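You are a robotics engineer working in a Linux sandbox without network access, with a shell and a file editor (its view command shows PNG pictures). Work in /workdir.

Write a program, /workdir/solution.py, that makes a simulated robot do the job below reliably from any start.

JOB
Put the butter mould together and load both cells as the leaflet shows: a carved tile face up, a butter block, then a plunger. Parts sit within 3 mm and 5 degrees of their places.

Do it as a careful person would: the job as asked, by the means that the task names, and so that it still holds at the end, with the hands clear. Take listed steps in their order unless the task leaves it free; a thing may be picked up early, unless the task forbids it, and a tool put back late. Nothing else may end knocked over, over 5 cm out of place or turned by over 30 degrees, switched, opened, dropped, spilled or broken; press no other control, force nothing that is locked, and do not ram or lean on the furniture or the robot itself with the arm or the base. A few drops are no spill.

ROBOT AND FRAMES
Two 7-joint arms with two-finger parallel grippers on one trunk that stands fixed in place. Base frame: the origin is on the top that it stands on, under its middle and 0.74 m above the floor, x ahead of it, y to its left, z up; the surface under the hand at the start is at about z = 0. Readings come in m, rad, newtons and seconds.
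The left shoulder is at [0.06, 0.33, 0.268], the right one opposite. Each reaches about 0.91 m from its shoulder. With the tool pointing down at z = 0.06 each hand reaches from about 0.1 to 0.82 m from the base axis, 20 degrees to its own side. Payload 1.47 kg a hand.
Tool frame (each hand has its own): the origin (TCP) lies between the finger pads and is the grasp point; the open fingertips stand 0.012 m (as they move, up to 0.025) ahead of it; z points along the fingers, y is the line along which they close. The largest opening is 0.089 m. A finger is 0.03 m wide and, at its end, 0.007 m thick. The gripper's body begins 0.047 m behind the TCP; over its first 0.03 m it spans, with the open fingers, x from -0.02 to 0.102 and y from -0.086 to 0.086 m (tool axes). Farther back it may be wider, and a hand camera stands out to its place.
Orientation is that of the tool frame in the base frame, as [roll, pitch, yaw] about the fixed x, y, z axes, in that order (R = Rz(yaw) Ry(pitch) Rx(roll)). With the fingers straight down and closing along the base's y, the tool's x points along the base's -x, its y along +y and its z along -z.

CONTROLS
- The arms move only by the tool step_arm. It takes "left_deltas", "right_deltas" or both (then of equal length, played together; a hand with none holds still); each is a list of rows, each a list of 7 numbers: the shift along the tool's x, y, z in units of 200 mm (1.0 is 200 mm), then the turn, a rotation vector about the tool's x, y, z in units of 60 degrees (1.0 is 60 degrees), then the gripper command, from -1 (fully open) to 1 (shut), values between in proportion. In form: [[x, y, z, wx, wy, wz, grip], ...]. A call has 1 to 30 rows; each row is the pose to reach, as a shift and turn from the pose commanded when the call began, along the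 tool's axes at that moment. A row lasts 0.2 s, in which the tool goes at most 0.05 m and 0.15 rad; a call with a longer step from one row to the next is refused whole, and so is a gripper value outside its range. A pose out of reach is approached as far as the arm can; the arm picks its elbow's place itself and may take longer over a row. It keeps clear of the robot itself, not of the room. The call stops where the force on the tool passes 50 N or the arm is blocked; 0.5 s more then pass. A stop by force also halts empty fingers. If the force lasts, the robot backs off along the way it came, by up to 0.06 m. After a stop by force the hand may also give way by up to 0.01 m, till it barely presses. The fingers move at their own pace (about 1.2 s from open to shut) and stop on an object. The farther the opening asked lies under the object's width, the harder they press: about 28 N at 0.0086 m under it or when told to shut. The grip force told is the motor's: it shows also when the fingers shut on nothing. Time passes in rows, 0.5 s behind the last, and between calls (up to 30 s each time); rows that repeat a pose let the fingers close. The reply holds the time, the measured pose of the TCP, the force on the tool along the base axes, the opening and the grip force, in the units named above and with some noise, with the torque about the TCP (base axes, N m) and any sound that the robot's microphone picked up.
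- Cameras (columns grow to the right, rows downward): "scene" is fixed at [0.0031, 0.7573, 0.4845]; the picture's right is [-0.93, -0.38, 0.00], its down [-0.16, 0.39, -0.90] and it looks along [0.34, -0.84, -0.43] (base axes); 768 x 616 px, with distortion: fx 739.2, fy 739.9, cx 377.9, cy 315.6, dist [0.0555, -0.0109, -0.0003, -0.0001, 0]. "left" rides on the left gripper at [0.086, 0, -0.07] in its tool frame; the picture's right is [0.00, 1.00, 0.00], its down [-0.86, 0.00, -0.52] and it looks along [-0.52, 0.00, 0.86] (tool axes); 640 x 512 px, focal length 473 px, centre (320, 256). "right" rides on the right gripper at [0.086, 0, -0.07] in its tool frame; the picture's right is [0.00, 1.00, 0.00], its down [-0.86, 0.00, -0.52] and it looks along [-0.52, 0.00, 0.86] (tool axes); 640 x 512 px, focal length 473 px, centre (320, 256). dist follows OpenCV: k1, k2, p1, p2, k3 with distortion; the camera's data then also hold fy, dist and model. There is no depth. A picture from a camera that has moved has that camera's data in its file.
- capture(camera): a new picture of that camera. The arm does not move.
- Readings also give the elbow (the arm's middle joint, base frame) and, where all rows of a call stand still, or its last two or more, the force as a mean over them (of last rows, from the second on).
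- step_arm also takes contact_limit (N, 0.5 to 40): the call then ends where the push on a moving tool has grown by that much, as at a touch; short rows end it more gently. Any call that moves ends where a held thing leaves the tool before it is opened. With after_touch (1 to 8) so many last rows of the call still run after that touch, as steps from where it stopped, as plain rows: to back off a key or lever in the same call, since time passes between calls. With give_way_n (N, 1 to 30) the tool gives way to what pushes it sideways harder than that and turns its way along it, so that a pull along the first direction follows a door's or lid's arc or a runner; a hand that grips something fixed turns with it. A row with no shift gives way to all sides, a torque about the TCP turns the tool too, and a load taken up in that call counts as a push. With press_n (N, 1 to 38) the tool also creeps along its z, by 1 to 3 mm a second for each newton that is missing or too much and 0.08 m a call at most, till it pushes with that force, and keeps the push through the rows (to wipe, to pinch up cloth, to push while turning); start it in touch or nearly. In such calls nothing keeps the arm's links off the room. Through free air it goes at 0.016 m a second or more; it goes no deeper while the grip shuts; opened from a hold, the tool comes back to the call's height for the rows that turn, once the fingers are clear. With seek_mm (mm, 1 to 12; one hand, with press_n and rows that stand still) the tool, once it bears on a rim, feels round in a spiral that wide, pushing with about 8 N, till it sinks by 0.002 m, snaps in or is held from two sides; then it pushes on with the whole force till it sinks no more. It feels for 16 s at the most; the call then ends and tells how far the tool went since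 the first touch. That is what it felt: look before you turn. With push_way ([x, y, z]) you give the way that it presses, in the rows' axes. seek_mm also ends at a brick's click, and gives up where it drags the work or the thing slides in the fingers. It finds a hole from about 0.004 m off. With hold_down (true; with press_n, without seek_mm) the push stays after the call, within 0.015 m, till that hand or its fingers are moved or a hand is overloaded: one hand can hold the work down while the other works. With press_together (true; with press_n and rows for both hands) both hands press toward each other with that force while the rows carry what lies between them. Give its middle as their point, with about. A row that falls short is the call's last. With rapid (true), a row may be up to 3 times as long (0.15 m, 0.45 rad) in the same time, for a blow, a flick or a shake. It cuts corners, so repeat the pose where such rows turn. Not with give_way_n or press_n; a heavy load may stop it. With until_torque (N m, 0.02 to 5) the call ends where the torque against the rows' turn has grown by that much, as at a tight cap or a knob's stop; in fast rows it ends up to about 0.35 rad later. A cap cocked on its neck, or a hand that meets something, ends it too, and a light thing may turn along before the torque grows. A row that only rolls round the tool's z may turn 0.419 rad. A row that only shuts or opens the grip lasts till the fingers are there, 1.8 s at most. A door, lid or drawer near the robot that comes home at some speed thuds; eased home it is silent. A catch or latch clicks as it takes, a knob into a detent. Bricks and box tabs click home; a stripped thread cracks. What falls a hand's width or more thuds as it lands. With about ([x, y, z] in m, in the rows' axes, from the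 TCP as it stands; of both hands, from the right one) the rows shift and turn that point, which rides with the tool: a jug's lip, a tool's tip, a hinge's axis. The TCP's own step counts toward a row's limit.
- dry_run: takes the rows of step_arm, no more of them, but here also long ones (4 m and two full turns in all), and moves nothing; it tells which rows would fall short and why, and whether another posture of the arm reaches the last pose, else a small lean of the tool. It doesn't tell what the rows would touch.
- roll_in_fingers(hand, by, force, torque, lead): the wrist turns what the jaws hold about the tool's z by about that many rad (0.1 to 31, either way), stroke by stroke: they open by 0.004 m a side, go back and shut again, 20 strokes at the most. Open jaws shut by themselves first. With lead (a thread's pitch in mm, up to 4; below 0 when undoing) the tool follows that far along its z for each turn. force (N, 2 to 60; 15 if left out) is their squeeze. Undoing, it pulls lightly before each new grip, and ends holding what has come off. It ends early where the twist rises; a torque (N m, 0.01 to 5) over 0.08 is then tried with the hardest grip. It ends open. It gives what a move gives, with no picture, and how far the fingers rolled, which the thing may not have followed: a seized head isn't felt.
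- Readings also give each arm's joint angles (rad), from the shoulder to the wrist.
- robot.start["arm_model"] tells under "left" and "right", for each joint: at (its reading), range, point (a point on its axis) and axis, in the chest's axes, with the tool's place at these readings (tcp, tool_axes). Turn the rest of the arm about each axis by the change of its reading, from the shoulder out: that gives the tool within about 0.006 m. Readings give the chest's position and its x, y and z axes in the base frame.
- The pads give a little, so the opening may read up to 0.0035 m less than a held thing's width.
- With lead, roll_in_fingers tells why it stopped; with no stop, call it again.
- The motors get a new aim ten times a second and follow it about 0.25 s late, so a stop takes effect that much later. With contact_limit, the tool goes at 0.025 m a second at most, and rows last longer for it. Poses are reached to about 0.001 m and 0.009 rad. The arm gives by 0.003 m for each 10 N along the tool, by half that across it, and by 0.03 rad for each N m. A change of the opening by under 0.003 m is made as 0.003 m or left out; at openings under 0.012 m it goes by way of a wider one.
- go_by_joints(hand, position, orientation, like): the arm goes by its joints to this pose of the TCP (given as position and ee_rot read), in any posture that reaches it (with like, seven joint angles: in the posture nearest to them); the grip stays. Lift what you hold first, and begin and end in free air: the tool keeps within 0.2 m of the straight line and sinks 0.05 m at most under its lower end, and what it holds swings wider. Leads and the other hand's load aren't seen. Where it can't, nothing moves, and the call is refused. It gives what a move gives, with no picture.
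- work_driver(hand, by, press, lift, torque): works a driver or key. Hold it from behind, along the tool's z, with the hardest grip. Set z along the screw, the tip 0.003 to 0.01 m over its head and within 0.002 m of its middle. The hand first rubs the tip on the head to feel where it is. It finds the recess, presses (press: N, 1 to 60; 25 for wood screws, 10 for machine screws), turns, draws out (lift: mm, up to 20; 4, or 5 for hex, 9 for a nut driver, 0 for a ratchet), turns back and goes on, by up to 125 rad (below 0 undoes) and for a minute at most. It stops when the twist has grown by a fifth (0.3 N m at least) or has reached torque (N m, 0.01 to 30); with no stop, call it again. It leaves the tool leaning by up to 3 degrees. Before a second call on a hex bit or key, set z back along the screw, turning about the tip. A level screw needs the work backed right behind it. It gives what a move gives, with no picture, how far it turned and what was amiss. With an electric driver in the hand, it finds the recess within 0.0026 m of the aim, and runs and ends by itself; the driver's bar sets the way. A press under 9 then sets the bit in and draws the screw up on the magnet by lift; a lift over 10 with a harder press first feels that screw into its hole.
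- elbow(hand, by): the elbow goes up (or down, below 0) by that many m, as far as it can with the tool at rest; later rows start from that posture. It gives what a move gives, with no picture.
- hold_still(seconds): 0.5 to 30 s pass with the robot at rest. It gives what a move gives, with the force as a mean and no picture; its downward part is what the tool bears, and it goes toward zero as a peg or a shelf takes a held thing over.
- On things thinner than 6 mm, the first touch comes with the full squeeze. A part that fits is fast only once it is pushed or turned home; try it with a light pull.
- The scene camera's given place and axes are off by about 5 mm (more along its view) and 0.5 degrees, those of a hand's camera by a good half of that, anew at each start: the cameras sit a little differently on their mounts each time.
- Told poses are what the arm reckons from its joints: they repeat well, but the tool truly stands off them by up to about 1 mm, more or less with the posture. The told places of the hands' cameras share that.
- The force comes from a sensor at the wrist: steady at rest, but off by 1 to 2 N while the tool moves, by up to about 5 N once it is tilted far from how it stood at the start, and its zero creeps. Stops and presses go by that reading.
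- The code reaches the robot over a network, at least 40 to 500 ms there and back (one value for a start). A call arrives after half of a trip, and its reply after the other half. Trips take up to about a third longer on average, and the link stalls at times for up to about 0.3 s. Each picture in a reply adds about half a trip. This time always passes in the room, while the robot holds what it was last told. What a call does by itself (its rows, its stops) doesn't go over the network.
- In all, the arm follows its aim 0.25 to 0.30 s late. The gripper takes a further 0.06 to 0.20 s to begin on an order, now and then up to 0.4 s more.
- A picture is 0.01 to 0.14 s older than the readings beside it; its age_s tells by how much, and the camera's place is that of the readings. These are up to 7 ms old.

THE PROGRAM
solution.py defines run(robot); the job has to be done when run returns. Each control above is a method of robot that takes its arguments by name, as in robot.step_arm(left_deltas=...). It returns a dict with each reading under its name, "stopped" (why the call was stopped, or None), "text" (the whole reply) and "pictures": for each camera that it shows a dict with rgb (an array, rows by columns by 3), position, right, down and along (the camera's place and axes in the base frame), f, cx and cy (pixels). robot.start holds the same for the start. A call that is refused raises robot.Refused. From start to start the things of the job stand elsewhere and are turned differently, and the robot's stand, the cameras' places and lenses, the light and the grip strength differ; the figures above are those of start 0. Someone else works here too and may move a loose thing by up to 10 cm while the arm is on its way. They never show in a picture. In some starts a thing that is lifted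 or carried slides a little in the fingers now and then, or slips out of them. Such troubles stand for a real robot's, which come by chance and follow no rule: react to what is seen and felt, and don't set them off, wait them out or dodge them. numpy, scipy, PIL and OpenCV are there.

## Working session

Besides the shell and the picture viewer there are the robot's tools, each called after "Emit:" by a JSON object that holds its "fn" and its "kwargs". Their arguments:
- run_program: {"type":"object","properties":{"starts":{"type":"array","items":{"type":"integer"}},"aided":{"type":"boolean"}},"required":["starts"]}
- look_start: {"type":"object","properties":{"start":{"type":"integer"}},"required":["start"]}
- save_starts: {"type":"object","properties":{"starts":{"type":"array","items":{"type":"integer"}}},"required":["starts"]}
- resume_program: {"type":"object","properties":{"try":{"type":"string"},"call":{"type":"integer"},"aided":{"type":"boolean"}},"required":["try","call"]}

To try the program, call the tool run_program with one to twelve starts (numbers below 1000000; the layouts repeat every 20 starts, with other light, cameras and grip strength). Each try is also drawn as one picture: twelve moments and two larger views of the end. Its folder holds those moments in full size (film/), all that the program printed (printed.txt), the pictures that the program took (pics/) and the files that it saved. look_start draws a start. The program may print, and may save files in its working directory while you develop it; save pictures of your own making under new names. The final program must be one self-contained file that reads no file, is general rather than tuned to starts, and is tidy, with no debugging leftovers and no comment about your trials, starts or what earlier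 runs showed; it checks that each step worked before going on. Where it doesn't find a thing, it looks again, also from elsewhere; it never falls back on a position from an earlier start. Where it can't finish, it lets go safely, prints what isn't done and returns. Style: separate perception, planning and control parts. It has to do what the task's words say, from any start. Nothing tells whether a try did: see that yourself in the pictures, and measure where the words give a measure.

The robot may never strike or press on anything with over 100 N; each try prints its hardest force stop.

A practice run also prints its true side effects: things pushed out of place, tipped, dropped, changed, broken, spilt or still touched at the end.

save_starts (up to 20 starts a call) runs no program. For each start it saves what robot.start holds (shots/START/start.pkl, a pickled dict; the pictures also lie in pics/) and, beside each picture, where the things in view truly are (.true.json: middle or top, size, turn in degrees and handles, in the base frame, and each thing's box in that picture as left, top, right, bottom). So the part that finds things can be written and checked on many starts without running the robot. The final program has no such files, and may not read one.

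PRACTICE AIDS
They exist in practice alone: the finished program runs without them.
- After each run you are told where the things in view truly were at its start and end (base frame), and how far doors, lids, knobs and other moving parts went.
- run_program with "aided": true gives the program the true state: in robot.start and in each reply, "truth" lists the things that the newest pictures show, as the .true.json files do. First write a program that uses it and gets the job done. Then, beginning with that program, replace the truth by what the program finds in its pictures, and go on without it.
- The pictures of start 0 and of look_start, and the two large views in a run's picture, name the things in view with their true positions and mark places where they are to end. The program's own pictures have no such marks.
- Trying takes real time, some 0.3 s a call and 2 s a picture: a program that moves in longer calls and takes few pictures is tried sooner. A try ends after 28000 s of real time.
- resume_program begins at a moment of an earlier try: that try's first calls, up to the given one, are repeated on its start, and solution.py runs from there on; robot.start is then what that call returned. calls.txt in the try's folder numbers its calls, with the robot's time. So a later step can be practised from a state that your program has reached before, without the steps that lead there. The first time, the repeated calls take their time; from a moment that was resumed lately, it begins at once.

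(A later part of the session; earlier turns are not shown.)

Emit:
{"fn": "run_program", "kwargs": {"starts": [245,250,251,254,256,257,258,259]}}

```text
start 245: the program ran to its end; ended at 971 s after 555 calls; force stops 0; side effects: none; picture: runs/035_start245/film.png
truly, at the start (base frame, m): mould base middle [0.265, 0.098, 0.015], turned -172.0 degrees; long mould wall middle [0.363, 0.368, 0.042], turned -96.0 degrees; long mould wall middle [0.313, 0.373, 0.042], turned 84.0 degrees; cross board middle [0.218, 0.372, 0.041], turned -96.0 degrees; cross board middle [0.213, 0.322, 0.041], turned -96.0 degrees; cross board middle [0.208, 0.273, 0.041], turned -96.0 degrees; mould yoke middle [0.237, 0.486, 0.022], turned -96.0 degrees; mould yoke middle [0.231, 0.431, 0.022], turned -96.0 degrees; carved tile middle [0.351, -0.133, 0.012], turned -84.0 degrees; butter block middle [0.354, -0.228, 0.024], turned -91.0 degrees; butter plunger middle [0.357, -0.323, 0.03], turned -88.0 degrees; carved tile middle [0.201, -0.134, 0.012], turned 93.0 degrees; butter block middle [0.222, -0.214, 0.024], turned 53.0 degrees; butter plunger middle [0.247, -0.326, 0.03], turned -83.0 degrees; yellow t-shirt middle [0.26, 0.702, 0.022], its own corners (two of the hem, then the upper outer ends) [[0.283, 0.651, 0.003], [0.254, 0.706, 0.002], [0.322, 0.734, 0.001], [0.145, 0.658, 0.002]], the middle of its top edge [0.225, 0.747, 0.002], 22% lying open; mould leaflet middle [0.602, 0.041, 0.133], turned -81.0 degrees
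truly, at the end (base frame, m): mould base middle [0.265, 0.098, 0.015], turned -172.0 degrees; long mould wall middle [0.259, 0.133, 0.058], turned -172.0 degrees; long mould wall middle [0.269, 0.064, 0.058], turned 8.0 degrees; cross board middle [0.199, 0.088, 0.067], turned -172.0 degrees; cross board middle [0.33, 0.108, 0.067], turned 8.0 degrees; cross board middle [0.264, 0.098, 0.067], turned -172.0 degrees; mould yoke middle [0.349, 0.11, 0.086], turned -172.0 degrees; mould yoke middle [0.177, 0.085, 0.086], turned -172.0 degrees; carved tile middle [0.297, 0.103, 0.034], turned 8.0 degrees; butter plunger middle [0.296, 0.103, 0.108], turned 8.0 degrees; carved tile middle [0.233, 0.093, 0.034], turned -172.0 degrees; butter plunger middle [0.23, 0.094, 0.108], turned 98.0 degrees; wall tray middle [0.278, 0.376, 0.006], turned -96.0 degrees; yellow t-shirt middle [0.26, 0.702, 0.022], its own corners (two of the hem, then the upper outer ends) [[0.283, 0.651, 0.003], [0.254, 0.706, 0.002], [0.322, 0.734, 0.001], [0.145, 0.658, 0.002]], the middle of its top edge [0.225, 0.747, 0.002], 22% lying open; print tray middle [0.299, -0.23, 0.006], turned -88.0 degrees
LOST carved tile [232.  93.  50.] 42.0 89.8
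Trying again: the carved tile slipped out of the fingers
FAKE drop cross board 0.6 [286. 185. 163.] picture 52 342.7
LOST cross board [286. 185. 163.] 0.0 345.5
Trying again: the cross board slipped out of the fingers
Refused: it found no way there; nothing moved
Refused: it found no way there; nothing moved
Refused: it found no way there; nothing moved
Refused: it found no way there; nothing moved
Refused: it found no way there; nothing moved
Refused: it found no way there; nothing moved
Refused: it found no way there; nothing moved
short right [330. 104. 187.] [-0.21 -1.8   3.48  0.   -0.01 -0.01] [0.571, 0.206, 0.482, 1.941, -0.12, 1.037, -0.607]
short right [330. 104. 186.] [-0.31 -2.02  3.62  0.01 -0.01 -0.  ] [0.562, 0.209, 0.487, 1.939, -0.115, 1.035, -0.607]
short right [330. 104. 184.] [-0.8  -0.88  3.34  0.   -0.01 -0.01] [0.559, 0.213, 0.492, 1.943, -0.129, 1.028, -0.613]
short right [330. 104. 183.] [-1.18  0.59  3.26  0.   -0.01 -0.01] [0.552, 0.218, 0.497, 1.941, -0.133, 1.03, -0.614]
Trying again: the cross board does not go in
short right [272. 327. 230.] [ 1.55  0.66  4.08 -0.   -0.   -0.01] [0.918, 1.274, 1.7, 0.607, -1.504, 1.871, -3.061]
short right [272. 327. 230.] [ 1.64  0.55  4.28 -0.   -0.   -0.01] [0.916, 1.274, 1.7, 0.611, -1.504, 1.871, -3.06]
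Straightening 6.0
Trying again: the cross board is not where it was seen
FAKE drop yoke -0.3 [235. 487. 106.] picture 90 747.8
LOST yoke [235. 487. 106.] 6.0 750.5
Trying again: the yoke slipped out of the fingers
The mould is put together and both cells are loaded.
pictures 116 real 2898

start 250: the program ran to its end; ended at 739 s after 414 calls; force stops 0; side effects: none; picture: runs/035_start250/film.png
truly, at the start (base frame, m): mould base middle [0.289, 0.068, 0.015], turned 156.0 degrees; long mould wall middle [0.412, 0.385, 0.042], turned -90.0 degrees; long mould wall middle [0.362, 0.385, 0.042], turned 90.0 degrees; cross board middle [0.267, 0.375, 0.041], turned -90.0 degrees; cross board middle [0.267, 0.325, 0.041], turned -90.0 degrees; cross board middle [0.267, 0.275, 0.041], turned -90.0 degrees; mould yoke middle [0.274, 0.49, 0.022], turned -90.0 degrees; mould yoke middle [0.274, 0.435, 0.022], turned -90.0 degrees; carved tile middle [0.361, -0.145, 0.012], turned -85.0 degrees; butter block middle [0.362, -0.24, 0.024], turned -92.0 degrees; butter plunger middle [0.364, -0.335, 0.03], turned -89.0 degrees; carved tile middle [0.251, -0.147, 0.012], turned -94.0 degrees; butter block middle [0.252, -0.242, 0.024], turned -85.0 degrees; butter plunger middle [0.254, -0.337, 0.03], turned -84.0 degrees; yellow t-shirt middle [0.26, 0.702, 0.022], its own corners (two of the hem, then the upper outer ends) [[0.283, 0.651, 0.003], [0.254, 0.706, 0.002], [0.322, 0.734, 0.001], [0.145, 0.658, 0.002]], the middle of its top edge [0.225, 0.747, 0.002], 22% lying open; print tray middle [0.307, -0.241, 0.006], turned -89.0 degrees
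truly, at the end (base frame, m): mould base middle [0.289, 0.068, 0.015], turned 156.0 degrees; long mould wall middle [0.274, 0.036, 0.058], turned -24.0 degrees; long mould wall middle [0.303, 0.1, 0.058], turned 156.0 degrees; cross board middle [0.228, 0.095, 0.067], turned 156.0 degrees; cross board middle [0.349, 0.041, 0.067], turned 156.0 degrees; cross board middle [0.289, 0.067, 0.067], turned 156.0 degrees; mould yoke middle [0.208, 0.104, 0.086], turned 156.0 degrees; mould yoke middle [0.367, 0.033, 0.086], turned 156.0 degrees; carved tile middle [0.259, 0.08, 0.034], turned -24.0 degrees; carved tile middle [0.32, 0.053, 0.034], turned -25.0 degrees; wall tray middle [0.326, 0.385, 0.006], turned -90.0 degrees; yellow t-shirt middle [0.26, 0.702, 0.022], its own corners (two of the hem, then the upper outer ends) [[0.283, 0.651, 0.003], [0.254, 0.706, 0.002], [0.322, 0.734, 0.001], [0.145, 0.658, 0.002]], the middle of its top edge [0.225, 0.747, 0.002], 22% lying open; print tray middle [0.307, -0.241, 0.006], turned -89.0 degrees
FAKE drop carved tile -0.3 [ 249. -147.   79.] picture 17 94.2
LOST carved tile [ 249. -147.   79.] 42.3 97.2
Trying again: the carved tile slipped out of the fingers
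FAKE drop butter block 0.6 [299. -49. 139.] picture 68 573.1
LOST butter block [299. -48. 139.] 46.5 577.0
Trying again: the butter block slipped out of the fingers
The mould is put together and both cells are loaded.
pictures 87 real 1923

start 251: the program ran to its end; ended at 832 s after 427 calls; force stops 0; side effects: none; picture: runs/035_start251/film.png
truly, at the start (base frame, m): mould base middle [0.224, 0.073, 0.015], turned -159.0 degrees; long mould wall middle [0.334, 0.365, 0.042], turned -88.0 degrees; long mould wall middle [0.284, 0.364, 0.042], turned 92.0 degrees; cross board middle [0.189, 0.351, 0.041], turned -88.0 degrees; cross board middle [0.191, 0.301, 0.041], turned -88.0 degrees; cross board middle [0.192, 0.251, 0.041], turned -88.0 degrees; mould yoke middle [0.194, 0.467, 0.022], turned -88.0 degrees; carved tile middle [0.319, -0.138, 0.012], turned -89.0 degrees; butter block middle [0.315, -0.233, 0.024], turned -96.0 degrees; butter plunger middle [0.31, -0.328, 0.03], turned -93.0 degrees; carved tile middle [0.21, -0.132, 0.012], turned -98.0 degrees; butter block middle [0.181, -0.235, 0.024], turned 167.0 degrees; butter plunger middle [0.2, -0.322, 0.03], turned -88.0 degrees; mould leaflet middle [0.557, 0.075, 0.133], turned -87.0 degrees; yellow t-shirt middle [0.21, 0.702, 0.022], its own corners (two of the hem, then the upper outer ends) [[0.233, 0.651, 0.003], [0.204, 0.706, 0.002], [0.272, 0.734, 0.001], [0.095, 0.658, 0.002]], the middle of its top edge [0.175, 0.747, 0.002], 22% lying open; print tray middle [0.26, -0.23, 0.006], turned -93.0 degrees
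truly, at the end (base frame, m): mould base middle [0.224, 0.073, 0.015], turned -159.0 degrees; long mould wall middle [0.211, 0.105, 0.058], turned -159.0 degrees; long mould wall middle [0.236, 0.039, 0.058], turned 21.0 degrees; cross board middle [0.286, 0.095, 0.067], turned -159.0 degrees; cross board middle [0.162, 0.048, 0.067], turned -159.0 degrees; cross board middle [0.224, 0.072, 0.067], turned -159.0 degrees; mould yoke middle [0.304, 0.102, 0.086], turned -159.0 degrees; mould yoke middle [0.141, 0.041, 0.086], turned -160.0 degrees; carved tile middle [0.193, 0.061, 0.034], turned 21.0 degrees; butter plunger middle [0.254, 0.083, 0.108], turned 20.0 degrees; carved tile middle [0.255, 0.086, 0.034], turned 20.0 degrees; butter plunger middle [0.191, 0.06, 0.108], turned 111.0 degrees; wall tray middle [0.249, 0.363, 0.006], turned -88.0 degrees; yellow t-shirt middle [0.21, 0.702, 0.022], its own corners (two of the hem, then the upper outer ends) [[0.233, 0.651, 0.003], [0.204, 0.706, 0.002], [0.272, 0.734, 0.001], [0.095, 0.658, 0.002]], the middle of its top edge [0.175, 0.747, 0.002], 22% lying open; print tray middle [0.26, -0.23, 0.006], turned -93.0 degrees
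FAKE drop carved tile 0.6 [199. -12. 103.] picture 17 101.0
LOST carved tile [199. -12. 102.] 42.3 104.3
Trying again: the carved tile slipped out of the fingers
Trying again: the carved tile is not where it was seen
FAKE drop long wall 0.0 [334. 365. 149.] picture 45 311.1
LOST long wall [334. 365. 148.] 3.1 314.2
Trying again: the long wall slipped out of the fingers
short right [ 289. -137.  144.] [-1.52 -2.91  0.81 -0.    0.   -0.01] [0.293, -0.195, 0.539, 2.459, -0.113, 1.216, -0.482]
The mould is put together and both cells are loaded.
pictures 95 real 2266

start 254: the program ran to its end; ended at 823 s after 404 calls; force stops 0; side effects: none; picture: runs/035_start254/film.png
truly, at the start (base frame, m): mould base middle [0.359, -0.068, 0.015], turned 168.0 degrees; long mould wall middle [0.428, 0.231, 0.042], turned -103.0 degrees; long mould wall middle [0.379, 0.243, 0.042], turned 77.0 degrees; cross board middle [0.284, 0.255, 0.041], turned -103.0 degrees; cross board middle [0.273, 0.206, 0.041], turned -103.0 degrees; cross board middle [0.261, 0.157, 0.041], turned -103.0 degrees; mould yoke middle [0.318, 0.365, 0.022], turned -103.0 degrees; mould yoke middle [0.306, 0.311, 0.022], turned -103.0 degrees; carved tile middle [0.434, -0.264, 0.012], turned -89.0 degrees; butter block middle [0.43, -0.359, 0.024], turned -96.0 degrees; butter plunger middle [0.425, -0.453, 0.03], turned -93.0 degrees; carved tile middle [0.294, -0.283, 0.012], turned 0.0 degrees; butter block middle [0.183, -0.454, 0.02], turned 138.0 degrees; butter plunger middle [0.315, -0.448, 0.03], turned -88.0 degrees; wall tray middle [0.345, 0.251, 0.006], turned -103.0 degrees; print tray middle [0.375, -0.356, 0.006], turned -93.0 degrees
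truly, at the end (base frame, m): mould base middle [0.359, -0.068, 0.015], turned 168.0 degrees; long mould wall middle [0.366, -0.034, 0.058], turned 168.0 degrees; long mould wall middle [0.351, -0.103, 0.058], turned -12.0 degrees; cross board middle [0.293, -0.056, 0.067], turned 168.0 degrees; cross board middle [0.423, -0.082, 0.067], turned 168.0 degrees; cross board middle [0.358, -0.069, 0.067], turned 168.0 degrees; mould yoke middle [0.273, -0.05, 0.086], turned 168.0 degrees; mould yoke middle [0.443, -0.087, 0.086], turned 168.0 degrees; carved tile middle [0.392, -0.075, 0.034], turned -12.0 degrees; butter plunger middle [0.325, -0.062, 0.108], turned 78.0 degrees; carved tile middle [0.328, -0.062, 0.034], turned 78.0 degrees; butter plunger middle [0.39, -0.075, 0.108], turned 78.0 degrees; yellow t-shirt middle [0.31, 0.552, 0.022], its own corners (two of the hem, then the upper outer ends) [[0.333, 0.501, 0.003], [0.304, 0.556, 0.002], [0.372, 0.584, 0.001], [0.195, 0.508, 0.002]], the middle of its top edge [0.275, 0.597, 0.002], 22% lying open; print tray middle [0.377, -0.357, 0.006], turned -93.0 degrees; wall tray middle [0.345, 0.25, 0.006], turned -103.0 degrees
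FAKE drop butter block 0.0 [ 432. -362.  139.] picture 57 517.4
LOST butter block [ 432. -362.  139.] 45.900000000000006 520.8
Trying again: the butter block slipped out of the fingers
FAKE drop plunger 0.85 [ 381. -125.  145.] picture 73 703.3
LOST plunger [ 381. -125.  145.] 18.0 706.7
Trying again: the plunger slipped out of the fingers
The mould is put together and both cells are loaded.
pictures 86 real 2073

start 256: the program ran to its end; ended at 872 s after 529 calls; force stops 0; side effects: none; picture: runs/035_start256/film.png
truly, at the start (base frame, m): mould base middle [0.311, -0.145, 0.015], turned -81.0 degrees; long mould wall middle [0.451, 0.161, 0.042], turned -89.0 degrees; long mould wall middle [0.401, 0.16, 0.042], turned 91.0 degrees; cross board middle [0.307, 0.148, 0.041], turned -89.0 degrees; cross board middle [0.307, 0.098, 0.041], turned -89.0 degrees; cross board middle [0.308, 0.048, 0.041], turned -89.0 degrees; mould yoke middle [0.313, 0.263, 0.022], turned -89.0 degrees; mould yoke middle [0.313, 0.208, 0.022], turned -89.0 degrees; carved tile middle [0.415, -0.385, 0.012], turned -86.0 degrees; butter block middle [0.415, -0.48, 0.024], turned -93.0 degrees; butter plunger middle [0.415, -0.575, 0.03], turned -90.0 degrees; carved tile middle [0.305, -0.385, 0.012], turned -95.0 degrees; butter block middle [0.17, -0.493, 0.02], turned 31.0 degrees; butter plunger middle [0.305, -0.575, 0.03], turned -85.0 degrees; mould leaflet middle [0.645, -0.169, 0.133], turned -98.0 degrees; wall tray middle [0.366, 0.159, 0.006], turned -89.0 degrees
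truly, at the end (base frame, m): mould base middle [0.311, -0.145, 0.015], turned -80.0 degrees; long mould wall middle [0.276, -0.151, 0.058], turned -80.0 degrees; long mould wall middle [0.345, -0.14, 0.058], turned 100.0 degrees; cross board middle [0.3, -0.08, 0.067], turned 99.0 degrees; cross board middle [0.321, -0.211, 0.067], turned -81.0 degrees; cross board middle [0.311, -0.146, 0.067], turned -81.0 degrees; mould yoke middle [0.296, -0.06, 0.086], turned 99.0 degrees; mould yoke middle [0.325, -0.231, 0.086], turned 99.0 degrees; butter plunger middle [0.415, -0.575, 0.03], turned -90.0 degrees; butter block middle [0.214, -0.291, 0.025], turned 118.0 degrees; butter plunger middle [0.305, -0.575, 0.03], turned -85.0 degrees; yellow t-shirt middle [0.31, 0.452, 0.022], its own corners (two of the hem, then the upper outer ends) [[0.333, 0.401, 0.003], [0.304, 0.456, 0.002], [0.372, 0.484, 0.001], [0.195, 0.408, 0.002]], the middle of its top edge [0.275, 0.497, 0.002], 22% lying open; print tray middle [0.36, -0.48, 0.006], turned -90.0 degrees; wall tray middle [0.366, 0.159, 0.006], turned -89.0 degrees
g again: the hand did not reach the butter block
short right [ 233. -282.  280.] [ -0.59   0.05 109.5   -0.    -0.     0.  ] [1.485, -1.773, -0.801, 2.887, -0.859, 1.948, -2.344]
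short right [ 233. -282.  280.] [ -0.55  -0.03 109.4   -0.    -0.     0.  ] [1.484, -1.773, -0.801, 2.887, -0.857, 1.948, -2.344]
short right [ 233. -282.  210.] [-0.08  0.06 39.4   0.    0.   -0.  ] [1.484, -1.773, -0.801, 2.887, -0.857, 1.948, -2.344]
short right [ 233. -282.  210.] [-0.08  0.06 39.4   0.    0.   -0.  ] [1.484, -1.773, -0.801, 2.887, -0.857, 1.948, -2.344]
Trying again: the hand did not reach the butter block
short right [ 233. -283.  280.] [ -0.57   0.64 109.6    0.    -0.     0.  ] [1.473, -1.763, -0.799, 2.889, -0.852, 1.937, -2.351]
short right [ 233. -283.  280.] [ -0.52   0.55 109.6    0.    -0.     0.  ] [1.471, -1.761, -0.801, 2.889, -0.852, 1.937, -2.351]
short right [ 232. -282.  210.] [-0.03  0.07 39.6  -0.    0.    0.  ] [1.471, -1.763, -0.801, 2.889, -0.852, 1.937, -2.351]
short right [ 232. -282.  210.] [-0.03  0.07 39.6  -0.    0.    0.  ] [1.471, -1.763, -0.801, 2.889, -0.852, 1.937, -2.351]
Trying again: the hand did not reach the butter block
short left [ 232. -283.  230.] [-0.02  0.64 77.2  -0.   -0.    0.  ] [0.969, 0.691, 0.475, 1.351, -0.321, 1.176, -1.18]
short left [ 232. -283.  230.] [-0.14  0.23 75.4  -0.   -0.    0.  ] [0.969, 0.689, 0.475, 1.349, -0.319, 1.18, -1.18]
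Trying again: the hand did not reach the butter block
Trying again: the hand did not reach the butter block
short right [ 233. -282.  280.] [ -0.57  -0.48 110.1   -0.    -0.     0.  ] [1.491, -1.78, -0.806, 2.885, -0.86, 1.957, -2.337]
short right [ 233. -282.  280.] [ -0.57  -0.48 110.1   -0.    -0.     0.  ] [1.491, -1.778, -0.806, 2.883, -0.86, 1.957, -2.337]
short right [ 233. -283.  210.] [-0.19  0.03 40.1   0.   -0.    0.  ] [1.491, -1.778, -0.806, 2.883, -0.86, 1.957, -2.337]
short right [ 233. -283.  210.] [-0.19  0.03 40.1   0.   -0.    0.  ] [1.491, -1.778, -0.806, 2.883, -0.86, 1.957, -2.337]
Trying again: the hand did not reach the butter block
short right [ 205. -297.  144.] [-16.52  -4.55  -0.08  -0.    -0.    -0.  ] [-0.593, -1.566, 0.759, 3.023, 0.756, 1.655, 2.136]
short right [ 205. -297.  144.] [-16.74  -4.56  -0.29  -0.     0.    -0.  ] [-0.597, -1.56, 0.763, 3.019, 0.754, 1.655, 2.136]
Trying again: the way to the butter block is not free
Not done: the butter block could not be fitted. Not fitted: 1 x butter block, 2 x plunger.
pictures 116 real 2223

start 257: the program ran to its end; ended at 1286 s after 793 calls; force stops 0; side effects: none; picture: runs/035_start257/film.png
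truly, at the start (base frame, m): mould base middle [0.353, -0.064, 0.015], turned -20.0 degrees; long mould wall middle [0.438, 0.259, 0.042], turned -80.0 degrees; long mould wall middle [0.389, 0.251, 0.042], turned 100.0 degrees; cross board middle [0.297, 0.224, 0.041], turned -80.0 degrees; cross board middle [0.306, 0.175, 0.041], turned -80.0 degrees; cross board middle [0.314, 0.126, 0.041], turned -80.0 degrees; mould yoke middle [0.285, 0.339, 0.022], turned -80.0 degrees; mould yoke middle [0.294, 0.285, 0.022], turned -80.0 degrees; carved tile middle [0.415, -0.285, 0.012], turned -86.0 degrees; butter block middle [0.415, -0.38, 0.024], turned -93.0 degrees; butter plunger middle [0.415, -0.475, 0.03], turned -90.0 degrees; carved tile middle [0.302, -0.377, 0.012], turned -26.0 degrees; butter block middle [0.174, -0.452, 0.02], turned -136.0 degrees; butter plunger middle [0.305, -0.475, 0.03], turned -85.0 degrees; mould leaflet middle [0.637, -0.165, 0.133], turned -89.0 degrees; print tray middle [0.36, -0.38, 0.006], turned -90.0 degrees
truly, at the end (base frame, m): mould base middle [0.353, -0.064, 0.015], turned -20.0 degrees; long mould wall middle [0.339, -0.096, 0.063], turned -20.0 degrees; long mould wall middle [0.365, -0.028, 0.058], turned 160.0 degrees; cross board middle [0.296, 0.225, 0.041], turned -80.0 degrees; cross board middle [0.305, 0.176, 0.041], turned -80.0 degrees; cross board middle [0.328, 0.129, 0.041], turned -80.0 degrees; mould yoke middle [0.284, 0.34, 0.022], turned -80.0 degrees; mould yoke middle [0.294, 0.286, 0.022], turned -80.0 degrees; carved tile middle [0.385, -0.074, 0.034], turned -20.0 degrees; butter block middle [0.415, -0.38, 0.024], turned -93.0 degrees; butter plunger middle [0.415, -0.475, 0.03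], turned -90.0 degrees; carved tile middle [0.322, -0.051, 0.034], turned 70.0 degrees; butter block middle [0.174, -0.452, 0.02], turned -136.0 degrees; butter plunger middle [0.305, -0.475, 0.03], turned -85.0 degrees; yellow t-shirt middle [0.31, 0.552, 0.022], its own corners (two of the hem, then the upper outer ends) [[0.333, 0.501, 0.003], [0.304, 0.556, 0.002], [0.372, 0.584, 0.001], [0.195, 0.508, 0.002]], the middle of its top edge [0.275, 0.597, 0.002], 22% lying open; print tray middle [0.36, -0.38, 0.006], turned -90.0 degrees
Trying again: the mould is not to be found
Trying again: the hand does not get over the mould
Trying again: the hand does not get over the mould
Trying again: the hand does not get over the mould
Trying again: the hand does not get over the mould
Trying again: the hand does not get over the mould
Trying again: the hand does not get over the mould
Trying again: the hand does not get over the mould
Trying again: the hand does not get over the mould
Trying again: the hand does not get over the mould
Not done: the cross board could not be fitted. Not fitted: 3 x cross board, 2 x yoke, 2 x butter block, 2 x plunger.
pictures 214 real 4041

start 258: the program ran to its end; ended at 725 s after 381 calls; force stops 0; side effects: none; picture: runs/035_start258/film.png
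truly, at the start (base frame, m): mould base middle [0.347, -0.072, 0.015], turned 32.0 degrees; long mould wall middle [0.436, 0.281, 0.042], turned -87.0 degrees; long mould wall middle [0.386, 0.278, 0.042], turned 93.0 degrees; cross board middle [0.292, 0.263, 0.041], turned -87.0 degrees; cross board middle [0.294, 0.213, 0.041], turned -87.0 degrees; cross board middle [0.297, 0.163, 0.041], turned -87.0 degrees; mould yoke middle [0.294, 0.378, 0.022], turned -87.0 degrees; mould yoke middle [0.297, 0.323, 0.022], turned -87.0 degrees; carved tile middle [0.392, -0.289, 0.012], turned -81.0 degrees; butter block middle [0.4, -0.384, 0.024], turned -88.0 degrees; butter plunger middle [0.408, -0.478, 0.03], turned -85.0 degrees; carved tile middle [0.282, -0.299, 0.012], turned -90.0 degrees; butter block middle [0.29, -0.393, 0.024], turned -81.0 degrees; butter plunger middle [0.299, -0.488, 0.03], turned -80.0 degrees; mould leaflet middle [0.628, 0.045, 0.133], turned -95.0 degrees; wall tray middle [0.351, 0.276, 0.006], turned -87.0 degrees
truly, at the end (base frame, m): mould base middle [0.347, -0.072, 0.015], turned 32.0 degrees; long mould wall middle [0.329, -0.043, 0.058], turned -148.0 degrees; long mould wall middle [0.367, -0.102, 0.058], turned 32.0 degrees; cross board middle [0.404, -0.037, 0.067], turned -148.0 degrees; cross board middle [0.292, -0.108, 0.067], turned -148.0 degrees; cross board middle [0.348, -0.073, 0.067], turned -148.0 degrees; mould yoke middle [0.422, -0.025, 0.086], turned -148.0 degrees; mould yoke middle [0.275, -0.118, 0.086], turned -148.0 degrees; carved tile middle [0.319, -0.09, 0.034], turned -148.0 degrees; butter plunger middle [0.321, -0.089, 0.108], turned -58.0 degrees; carved tile middle [0.376, -0.055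, 0.034], turned -57.0 degrees; butter plunger middle [0.378, -0.055, 0.108], turned -58.0 degrees; yellow t-shirt middle [0.31, 0.552, 0.022], its own corners (two of the hem, then the upper outer ends) [[0.333, 0.501, 0.003], [0.304, 0.556, 0.002], [0.372, 0.584, 0.001], [0.195, 0.508, 0.002]], the middle of its top edge [0.275, 0.597, 0.002], 22% lying open; print tray middle [0.345, -0.389, 0.006], turned -85.0 degrees; wall tray middle [0.351, 0.276, 0.006], turned -87.0 degrees
Trying again: the carved tile is not where it was seen
short left [294. 378. 144.] [ 0.29 -0.32  3.05 -0.01 -0.    0.  ] [-0.148, -0.754, -0.066, 2.923, -0.045, 0.974, -0.115]
FAKE drop butter block 0.3 [ 378. -310.  138.] picture 59 483.6
LOST butter block [ 378. -310.  139.] 45.900000000000006 486.6
Trying again: the butter block slipped out of the fingers
FAKE drop plunger 0.0 [ 298. -487.  176.] picture 78 653.7
LOST plunger [ 298. -487.  175.] 18.3 656.9
Trying again: the plunger slipped out of the fingers
The mould is put together and both cells are loaded.
pictures 87 real 1809

start 259: the program ran to its end; ended at 762 s after 451 calls; force stops 0; side effects: none; picture: runs/035_start259/film.png
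truly, at the start (base frame, m): mould base middle [0.402, -0.12, 0.015], turned -178.0 degrees; long mould wall middle [0.436, 0.194, 0.042], turned -77.0 degrees; long mould wall middle [0.387, 0.182, 0.042], turned 103.0 degrees; cross board middle [0.297, 0.151, 0.041], turned -77.0 degrees; cross board middle [0.308, 0.102, 0.041], turned -77.0 degrees; cross board middle [0.32, 0.053, 0.041], turned -77.0 degrees; mould yoke middle [0.278, 0.265, 0.022], turned -77.0 degrees; mould yoke middle [0.291, 0.211, 0.022], turned -77.0 degrees; carved tile middle [0.413, -0.334, 0.012], turned -84.0 degrees; butter block middle [0.416, -0.429, 0.024], turned -91.0 degrees; butter plunger middle [0.419, -0.524, 0.03], turned -88.0 degrees; carved tile middle [0.303, -0.337, 0.012], turned -93.0 degrees; butter block middle [0.283, -0.428, 0.024], turned -17.0 degrees; butter plunger middle [0.309, -0.527, 0.03], turned -83.0 degrees; mould leaflet middle [0.679, -0.088, 0.133], turned -90.0 degrees; print tray middle [0.361, -0.43, 0.006], turned -88.0 degrees
truly, at the end (base frame, m): mould base middle [0.402, -0.12, 0.015], turned -178.0 degrees; long mould wall middle [0.402, -0.085, 0.058], turned -178.0 degrees; long mould wall middle [0.404, -0.155, 0.058], turned 2.0 degrees; cross board middle [0.469, -0.119, 0.067], turned 1.0 degrees; cross board middle [0.337, -0.123, 0.067], turned 2.0 degrees; cross board middle [0.403, -0.121, 0.067], turned 1.0 degrees; mould yoke middle [0.49, -0.118, 0.086], turned -179.0 degrees; mould yoke middle [0.316, -0.123, 0.086], turned 1.0 degrees; carved tile middle [0.37, -0.121, 0.034], turned -88.0 degrees; butter plunger middle [0.371, -0.121, 0.108], turned -88.0 degrees; carved tile middle [0.436, -0.118, 0.034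], turned -179.0 degrees; butter plunger middle [0.437, -0.12, 0.108], turned -89.0 degrees; print tray middle [0.361, -0.43, 0.006], turned -88.0 degrees; wall tray middle [0.353, 0.174, 0.006], turned -77.0 degrees
FAKE drop long wall 0.0 [389. 182. 133.] picture 26 153.5
LOST long wall [389. 182. 133.] 3.2 156.1
Trying again: the long wall slipped out of the fingers
FAKE drop cross board 1.0 [ 404. -120.  148.] picture 40 267.1
LOST cross board [ 403. -121.  148.] 0.0 269.7
Trying again: the cross board slipped out of the fingers
Trying again: the mould is not to be found
LOST cross board [ 404. -123.   87.] 0.0 356.3
Trying again: the cross board slipped out of the fingers
Trying again: the cross board does not go in
Straightening 4.9
The mould is put together and both cells are loaded.
pictures 106 real 2101
```

```bash
cd /workdir; echo ==257; cut -c1-200 runs/035_start257/log.txt | grep -n "" | sed -n '18,110p'
```

```text
==257
18:   check [-0.42 -0.19  0.29 -0.92 -0.14 -0.29] 1.0 54 0.5 1.0
19:carved tile right at 91.9 picture 19 cost 0.5 lean 0 wrist 105 r 246 width 52 True
20:   hover [ 0.88 -0.13  0.47  0.    0.    0.1 ] [0.96] 54
21:   down [-0.35 -0.17 -0.28 -0.    0.   -0.01] [0.96] 54
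22:   shut 52.5 25.3 [ 0.1 -0.1  0.5] [ 0.14 -0.68  0.2  -0.09 -0.11 -0.16] [-0.099, -0.288, -0.115, 3.037, -0.089, 0.391, -1.257]
23:   held tight [-0.48  0.62  0.13 -0.01  0.09 -0.01] 1.0 1.0 49 *
24:   carving 0.059 0.066
25:   held tight [ 0.09 -0.01 -0.05 -0.    0.06 -0.08] 0.95 0.96 49 *
26:   base [ 0.22 -0.11  0.19 -0.   -0.    0.03] 0.98 106
27:   settled 0 0.91
28:   stopped: stopped in row 4 (right hand): the force on the tool changed by as much as was asked; the comma [321.4 -51.7  51.8] [ 0.1 -0.2  0.4] 52.5
29:   down to [-0.58 -0.56  0.61 -0.04 -0.15  0.05] [ 0.1 -0.2  0.4] [0.02, -0.01, 0.01]
30:   let go 62.4 [-0.1  0.   0. ]
31:   base [ 0.03  0.34 -0.08  0.    0.01 -0.02] 0.99 196
32:   check [-0.63 -0.37  0.09 -0.    0.99 -0.12] 1.0 54 0.6 1.0
33:long wall left at 64.7 picture 24 cost 0.5 lean 0 wrist 113 r 337 width 14 True
34:   hover [ 0.65  0.04  0.5   0.    0.   -0.03] [0.97, 0.74] 119
35:   down [ 0.17 -0.18  0.32  0.   -0.   -0.11] [1.0, 0.67] 76
36:   shut 14.0 27.8 [0.1 0.2 0.1] [-0.25  1.09  1.31  0.03 -0.11  0.08] [-0.859, -0.342, 1.157, 2.69, 0.52, 0.663, -1.552]
37:   held tight [ 0.49  1.7  -0.06  0.02 -0.05  0.16] 0.88 0.74 62 *
38:   base [ 0.97  0.1   0.14 -0.   -0.01 -0.11] 0.89 106
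39:   settled 4 0.8
40:   stopped: stopped in row 6 (left hand): the force on the tool changed by as much as was asked; the comman [362.9 -28.5 101.4] [ 0.1 -0.1 -0.3] 14.0
41:   down to [ 0.36 -0.03  9.7  -0.22 -0.05  0.02] [ 0.1 -0.1 -0.3] [-0.05, -0.06, 0.0]
42:   held tight [ 1.24  0.01  0.28  0.02 -0.13 -0.06] 1.0 1.0 62 *
43:   held wide  [ 1.28  0.    0.24  0.03 -0.11 -0.05] 0.98 0.99 62 
44:   base [-0.2  -0.44  0.27 -0.    0.   -0.02] 0.9 123
45:   settled 0 0.16
46:   stopped: stopped in row 7 (left hand): the force on the tool changed by as much as was asked; the comman [362.5 -28.  101.4] [0.  0.3 0.6] 14.0
47:   down to [-0.15  0.06  9.16 -0.25 -0.06  0.09] [0.  0.3 0.6] [-0.02, 0.05, 0.01]
48:   held tight [ 0.02 -0.03 -0.09  0.01 -0.   -0.01] 0.98 0.99 62 *
49:   held wide  [ 0.01 -0.03 -0.2   0.01 -0.07 -0.  ] 0.98 0.99 62 
50:   base [-0.15  0.13 -0.11  0.   -0.   -0.02] 0.87 118
51:   settled 2 1.04
52:   stopped: stopped in row 7 (left hand): the force on the tool changed by as much as was asked; the comman [361.8 -27.4 101.3] [-0.2  0.1  0.3] 14.0
53:   down to [-0.14  0.1   9.27  0.16 -0.06  0.01] [-0.2  0.1  0.3] [0.01, 0.11, 0.02]
54:   stopped: stopped in row 3 (left hand): it sank and bears again, or is held from two sides; the commanded [363.  -30.   96.6] [ 1.1 -0.3 -1.1] 14.0
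55:   sought to [-1.51  2.49  4.56  0.44 -0.58 -0.28] [ 1.1 -0.3 -1.1]
56:   held tight [ 0.89  0.03  1.4   0.02 -0.15 -0.11] 0.95 0.97 62 
57:   held wide  [ 0.47 -0.03  0.56  0.02 -1.34 -0.01] 0.98 0.99 62 *
58:   base [ 0.3  -0.03  0.06 -0.    0.    0.07] 0.86 120
59:   settled 7 1.21
60:   stopped: stopped in row 8 (left hand): the force on the tool changed by as much as was asked; the comman [361.6 -27.4 101.4] [-0.2  0.  -1.3] 14.0
61:   down to [-0.74 -0.61  8.78 -0.1   0.37  0.07] [-0.2  0.  -1.3] [0.0, -0.03, 0.0]
62:   stopped: stopped in row 3 (left hand): it sank and bears again, or is held from two sides; the commanded [363.  -29.8  91. ] [ 0.1 -0.4  0.7] 14.0
63:   sought to [-1.63  1.68 -1.66  0.31 -0.6  -0.11] [ 0.1 -0.4  0.7]
64:   let go 26.5 [0.  0.  0.1]
65:   base [-0.15 -0.29  0.   -0.   -0.    0.04] 0.91 140
66:   check [-0.21  0.04 -0.35  0.24 -0.03 -0.  ] 0.93 120 0.4 0.2
67:long wall left at 201.0 picture 31 cost 0.6 lean 0 wrist 110 r 383 width 14 True
68:   hover [-0.76 -0.67  0.65 -0.    0.   -0.07] [0.85, 0.72] 121
69:   down [ 0.07 -0.07 -0.06 -0.    0.   -0.02] [0.82, 0.61] 78
70:   shut 14.0 28.4 [0.3 0.  0.1] [-0.05  0.34 -0.55  0.02  0.   -0.11] [-1.316, -0.227, 1.527, 2.541, 0.382, 0.646, -1.497]
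71:   held tight [0.9  1.66 0.54 0.05 0.01 0.09] 0.95 0.88 66 *
72:   base [-0.04  0.12  0.27 -0.    0.   -0.27] 0.64 51
73:   settled 0 0.55
74:   stopped: stopped in row 7 (left hand): the force on the tool changed by as much as was asked; the comman [338.6 -93.9 102.9] [-0.4 -0.1  0.3] 14.0
75:   down to [-0.47 -0.17  8.25  0.26  0.11  0.01] [-0.4 -0.1  0.3] [0.0, -0.04, -0.01]
76:   held tight [ 0.83 -0.02 -0.75  0.01 -0.05 -0.  ] 0.98 0.98 67 *
77:   held wide  [ 0.87 -0.02 -0.8   0.01 -0.03 -0.  ] 0.98 0.98 67 
78:   base [-0.32  0.46  0.37  0.    0.    0.19] 0.45 56
79:find base [0.92 0.92 0.62 0.45 0.36 0.31 0.3 ]
80:   held tight [ 0.01 -0.01 -0.04 -0.01  0.    0.02] 0.97 0.98 67 *
81:   held wide  [-0.03 -0.01 -0.09 -0.   -0.14  0.01] 0.97 0.98 67 
82:   base [-0.7  -0.36  1.01  0.    0.   -0.36] 0.57 50
83:   settled 4 0.45
84:   stopped: stopped in row 7 (left hand): the force on the tool changed by as much as was asked; the comman [338.3 -93.8 103.3] [-0.1  0.  -1.2] 14.0
85:   down to [-0.03 -0.21  9.24  0.09 -0.07 -0.06] [-0.1  0.  -1.2] [0.0, -0.02, 0.0]
86:   held tight [ 0.02 -0.04 -0.03 -0.02  0.    0.03] 0.97 0.98 67 *
87:   held wide  [ 0.02 -0.04 -0.05 -0.02 -0.    0.03] 0.97 0.98 67 
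88:   base [0.1  0.49 0.03 0.   0.   0.32] 0.48 56
89:find base [0.96 0.93 0.61 0.37 0.35 0.25 0.22]
90:   held tight [-0.01  0.03  0.03 -0.01  0.01 -0.03] 0.97 0.98 67 *
91:   held wide  [-0.01 -0.01  0.   -0.01  0.    0.01] 0.97 0.97 67 
92:   base [-0.48  0.1   0.89  0.    0.   -0.24] 0.48 50
93:find base [1.   0.98 0.48 0.34 0.28 0.22 0.21]
94:   held tight [-0.01 -0.04 -0.02 -0.02 -0.01  0.04] 0.97 0.97 67 *
95:   held wide  [-0.02 -0.03 -0.05 -0.02 -0.07  0.04] 0.97 0.97 67 
96:   base [-0.89 -0.4   1.04  0.    0.   -0.58] 0.64 50
97:   settled 8 0.87
98:   stopped: stopped in row 7 (left hand): the force on the tool changed by as much as was asked; the comman [339.8 -93.8 102.9] [ 0.  -0.2  0.7] 14.0
99:   down to [ 0.04  0.03  8.85 -0.02  0.28 -0.  ] [ 0.  -0.2  0.7] [0.01, 0.07, 0.02]
100:   stopped: stopped in row 3 (left hand): it sank and bears again, or is held from two sides; the commanded [335.  -95.1  97.8] [ 0.5 -0.1  0.9] 14.0
101:   sought to [-5.1  -2.37  3.72  0.37  1.14  0.34] [ 0.5 -0.1  0.9]
102:   let go 26.5 [-0.1  0.   0.2]
103:   base [-0.45  0.4   0.41 -0.   -0.    0.43] 0.63 288
104:   check [ 1.73  0.71 -0.19  0.56 -1.13  0.  ] 0.73 117 1.1 1.3
105:cross board left at 318.8 picture 43 cost 0.5 lean 0 wrist 48 r 325 width 10 True
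106:   hover [ 1.03  0.75 -0.64 -0.    0.    0.05] [0.94] 68
107:   down [ 0.23 -0.06  0.57 -0.    0.   -0.07] [1.0] 68
108:   shut 9.9 27.4 [ 0.1 -0.3  0.2] [ 0.3  -0.38  0.28  0.02 -0.23 -0.06] [-0.201, -0.307, 0.922, 2.726, 0.41, 0.644, -2.604]
109:   held tight [ 1.29  1.41 -0.84  0.03  0.17  0.28] 0.89 0.92 62 *
110:   base [ 0.71 -1.36 -1.43  0.   -0.    0.  ] 0.7 390
```

```bash
cd /workdir; echo ==256; awk '/^butter/{f=1} f' runs/035_start256/log.txt | cut -c1-200 | head -70
```

```text
==256
butter block right at 179.9 picture 73 cost 0.2 lean 0 wrist 159 r 386 width 50 True
   hover [-0.8   0.94  0.94 -0.    0.   -0.98] [1.0] 60
   down [-0.05  0.12  0.38  0.    0.    0.03] [1.0] 60
   shut 47.9 4.2 [-0.4 -0.2  0.9] [ 0.05  0.07 -0.25  0.02  0.12  0.02] [-0.133, 0.066, -0.265, 2.557, 0.037, 0.518, -0.38]
   held tight [-0.27  0.24  0.75 -0.   -0.05 -0.02] 0.87 0.87 51 *
   base [ 0.15 -0.31  0.91  0.01 -0.    0.08] 0.89 169
   settled 1 0.68
   down to [ 0.66 -0.02 29.74 -0.03 -0.12  0.02] [-0.3 -0.4 -1. ] [0.07, -0.05, -0.01]
   let go 58.1 [-0.5 -0.5  0. ]
butter block right at 590.0 picture 76 cost 1.2 lean 12 wrist 183 r 197 width 50 True
   hover [-0.6   1.05 -2.21 -0.   -0.    0.31] [0.93] 58
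   down [ 0.13  0.43  0.29 -0.   -0.    0.05] [0.99] 58
   shut 47.9 5.1 [ 0.  -0.2  1.2] [ 0.54  0.18 -0.34 -0.09  0.08 -0.01] [-0.719, -0.428, -0.325, 2.995, -0.185, 0.771, 0.173]
FAKE drop butter block 0.6 [ 246. -269.  145.] picture 78 610.5
LOST butter block [ 245. -269.  145.] 46.5 613.2
   let go 58.4 [-0.2 -0.2 -0.1]
Trying again: the butter block slipped out of the fingers
loose [('nger', [305, -576, 2], 0.99), ('nger', [415, -576, 2], 0.96), ('lock', [218, -291, 3], 0.71)]
   fallen? 3 2 [ 214. -292.   24.] 90 0.93 0.92 262
fallen [('lock', [214, -292, 24], 90, 0.92)]
butter block right at 625.6 picture 82 cost 30.9 lean 0 wrist -13 r 159 width 50.0 False
   hover [-0.04  0.29 -0.96  0.01  0.28 -0.11] [1.0] 58
Trying again: the hand did not reach the butter block
untwist [ 0.948 -1.368 -0.712  3.042 -0.703  1.445 -2.751]
short right [ 233. -282.  280.] [ -0.59   0.05 109.5   -0.    -0.     0.  ] [1.485, -1.773, -0.801, 2.887, -0.859, 1.948, -2.344]
short right [ 233. -282.  280.] [ -0.55  -0.03 109.4   -0.    -0.     0.  ] [1.484, -1.773, -0.801, 2.887, -0.857, 1.948, -2.344]
short right [ 233. -282.  210.] [-0.08  0.06 39.4   0.    0.   -0.  ] [1.484, -1.773, -0.801, 2.887, -0.857, 1.948, -2.344]
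short right [ 233. -282.  210.] [-0.08  0.06 39.4   0.    0.   -0.  ] [1.484, -1.773, -0.801, 2.887, -0.857, 1.948, -2.344]
loose [('nger', [305, -577, 2], 1.0), ('nger', [415, -576, 2], 0.96), ('lock', [217, -291, 3], 0.7)]
   fallen? 3 2 [ 214. -292.   24.] 90 0.99 0.96 253
fallen [('lock', [214, -292, 24], 90, 0.96)]
untwist [ 0.998 -1.452 -0.745  2.602 -0.335  1.531 -0.922]
   swing right [ 380. -250.  300.] [ 0.22 -0.51  0.02  2.31  0.01  1.34 -0.99] True [ 0.23  -0.506  0.01   2.309  0.007  1.342 -0.983]
butter block right at 667.2 picture 87 cost 34.9 lean 0 wrist -13 r 159 width 50.0 False
   hover [ 0.16  0.21 -0.91  0.04  0.08 -0.03] [1.0] 58
Trying again: the hand did not reach the butter block
untwist [ 0.937 -1.358 -0.707  3.042 -0.695  1.438 -2.759]
short right [ 233. -283.  280.] [ -0.57   0.64 109.6    0.    -0.     0.  ] [1.473, -1.763, -0.799, 2.889, -0.852, 1.937, -2.351]
short right [ 233. -283.  280.] [ -0.52   0.55 109.6    0.    -0.     0.  ] [1.471, -1.761, -0.801, 2.889, -0.852, 1.937, -2.351]
short right [ 232. -282.  210.] [-0.03  0.07 39.6  -0.    0.    0.  ] [1.471, -1.763, -0.801, 2.889, -0.852, 1.937, -2.351]
short right [ 232. -282.  210.] [-0.03  0.07 39.6  -0.    0.    0.  ] [1.471, -1.763, -0.801, 2.889, -0.852, 1.937, -2.351]
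loose [('nger', [306, -576, 2], 1.0), ('nger', [415, -576, 2], 0.96), ('lock', [217, -291, 2], 0.69)]
   fallen? 3 2 [ 214. -292.   24.] 90 1.0 0.98 255
fallen [('lock', [214, -292, 24], 90, 0.98)]
butter block left at 558.9 picture 92 cost 37.1 lean 0 wrist 103 r 641 width 50.0 False
   hover [-0.03  0.75 -0.16 -0.2   0.34 -0.19] [0.9] 58
Trying again: the hand did not reach the butter block
short left [ 232. -283.  230.] [-0.02  0.64 77.2  -0.   -0.    0.  ] [0.969, 0.691, 0.475, 1.351, -0.321, 1.176, -1.18]
short left [ 232. -283.  230.] [-0.14  0.23 75.4  -0.   -0.    0.  ] [0.969, 0.689, 0.475, 1.349, -0.319, 1.18, -1.18]
untwist [ 1.045 -1.428 -0.759  2.34  -0.845  2.002 -1.449]
   swing right [ 380. -250.  300.] [ 0.22 -0.51  0.02  2.31  0.01  1.34 -0.99] True [ 0.229 -0.508  0.016  2.309  0.005  1.342 -0.981]
loose [('nger', [305, -576, 3], 0.99), ('nger', [415, -576, 2], 0.96), ('lock', [217, -291, 3], 0.69)]
   fallen? 3 2 [ 214. -292.   25.] 89 1.0 0.98 262
fallen [('lock', [214, -292, 25], 89, 0.98)]
butter block right at 735.7 picture 97 cost 37.4 lean 1 wrist 164 r 158 width 50.0 False
   hover [-0.27  0.66 -0.33 -0.23  0.36 -0.18] [1.0] 58
Trying again: the hand did not reach the butter block
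untwist [ 1.134 -1.768 -0.806  3.053 -0.808  1.848  0.581]
   swing right [ 380. -250.  300.] [ 0.22 -0.51  0.02  2.31  0.01  1.34 -0.99] True [ 0.234 -0.51   0.01   2.309  0.003  1.342 -0.977]
loose [('nger', [305, -576, 2], 0.99), ('nger', [415, -576, 2], 0.96), ('lock', [217, -291, 3], 0.7)]
   fallen? 3 2 [ 214. -292.   24.] 89 1.0 0.98 259
fallen [('lock', [214, -292, 24], 89, 0.98)]
butter block right at 765.4 picture 102 cost 38.5 lean 1 wrist -13 r 159 width 50.0 False
   hover [ 0.1   0.57 -1.08 -0.21  0.1  -0.1 ] [0.98] 58
Trying again: the hand did not reach the butter block
untwist [ 0.937 -1.344 -0.702  3.04  -0.688  1.431 -2.761]
short right [ 233. -282.  280.] [ -0.57  -0.48 110.1   -0.    -0.     0.  ] [1.491, -1.78, -0.806, 2.885, -0.86, 1.957, -2.337]
short right [ 233. -282.  280.] [ -0.57  -0.48 110.1   -0.    -0.     0.  ] [1.491, -1.778, -0.806, 2.883, -0.86, 1.957, -2.337]
short right [ 233. -283.  210.] [-0.19  0.03 40.1   0.   -0.    0.  ] [1.491, -1.778, -0.806, 2.883, -0.86, 1.957, -2.337]
short right [ 233. -283.  210.] [-0.19  0.03 40.1   0.   -0.    0.  ] [1.491, -1.778, -0.806, 2.883, -0.86, 1.957, -2.337]
```

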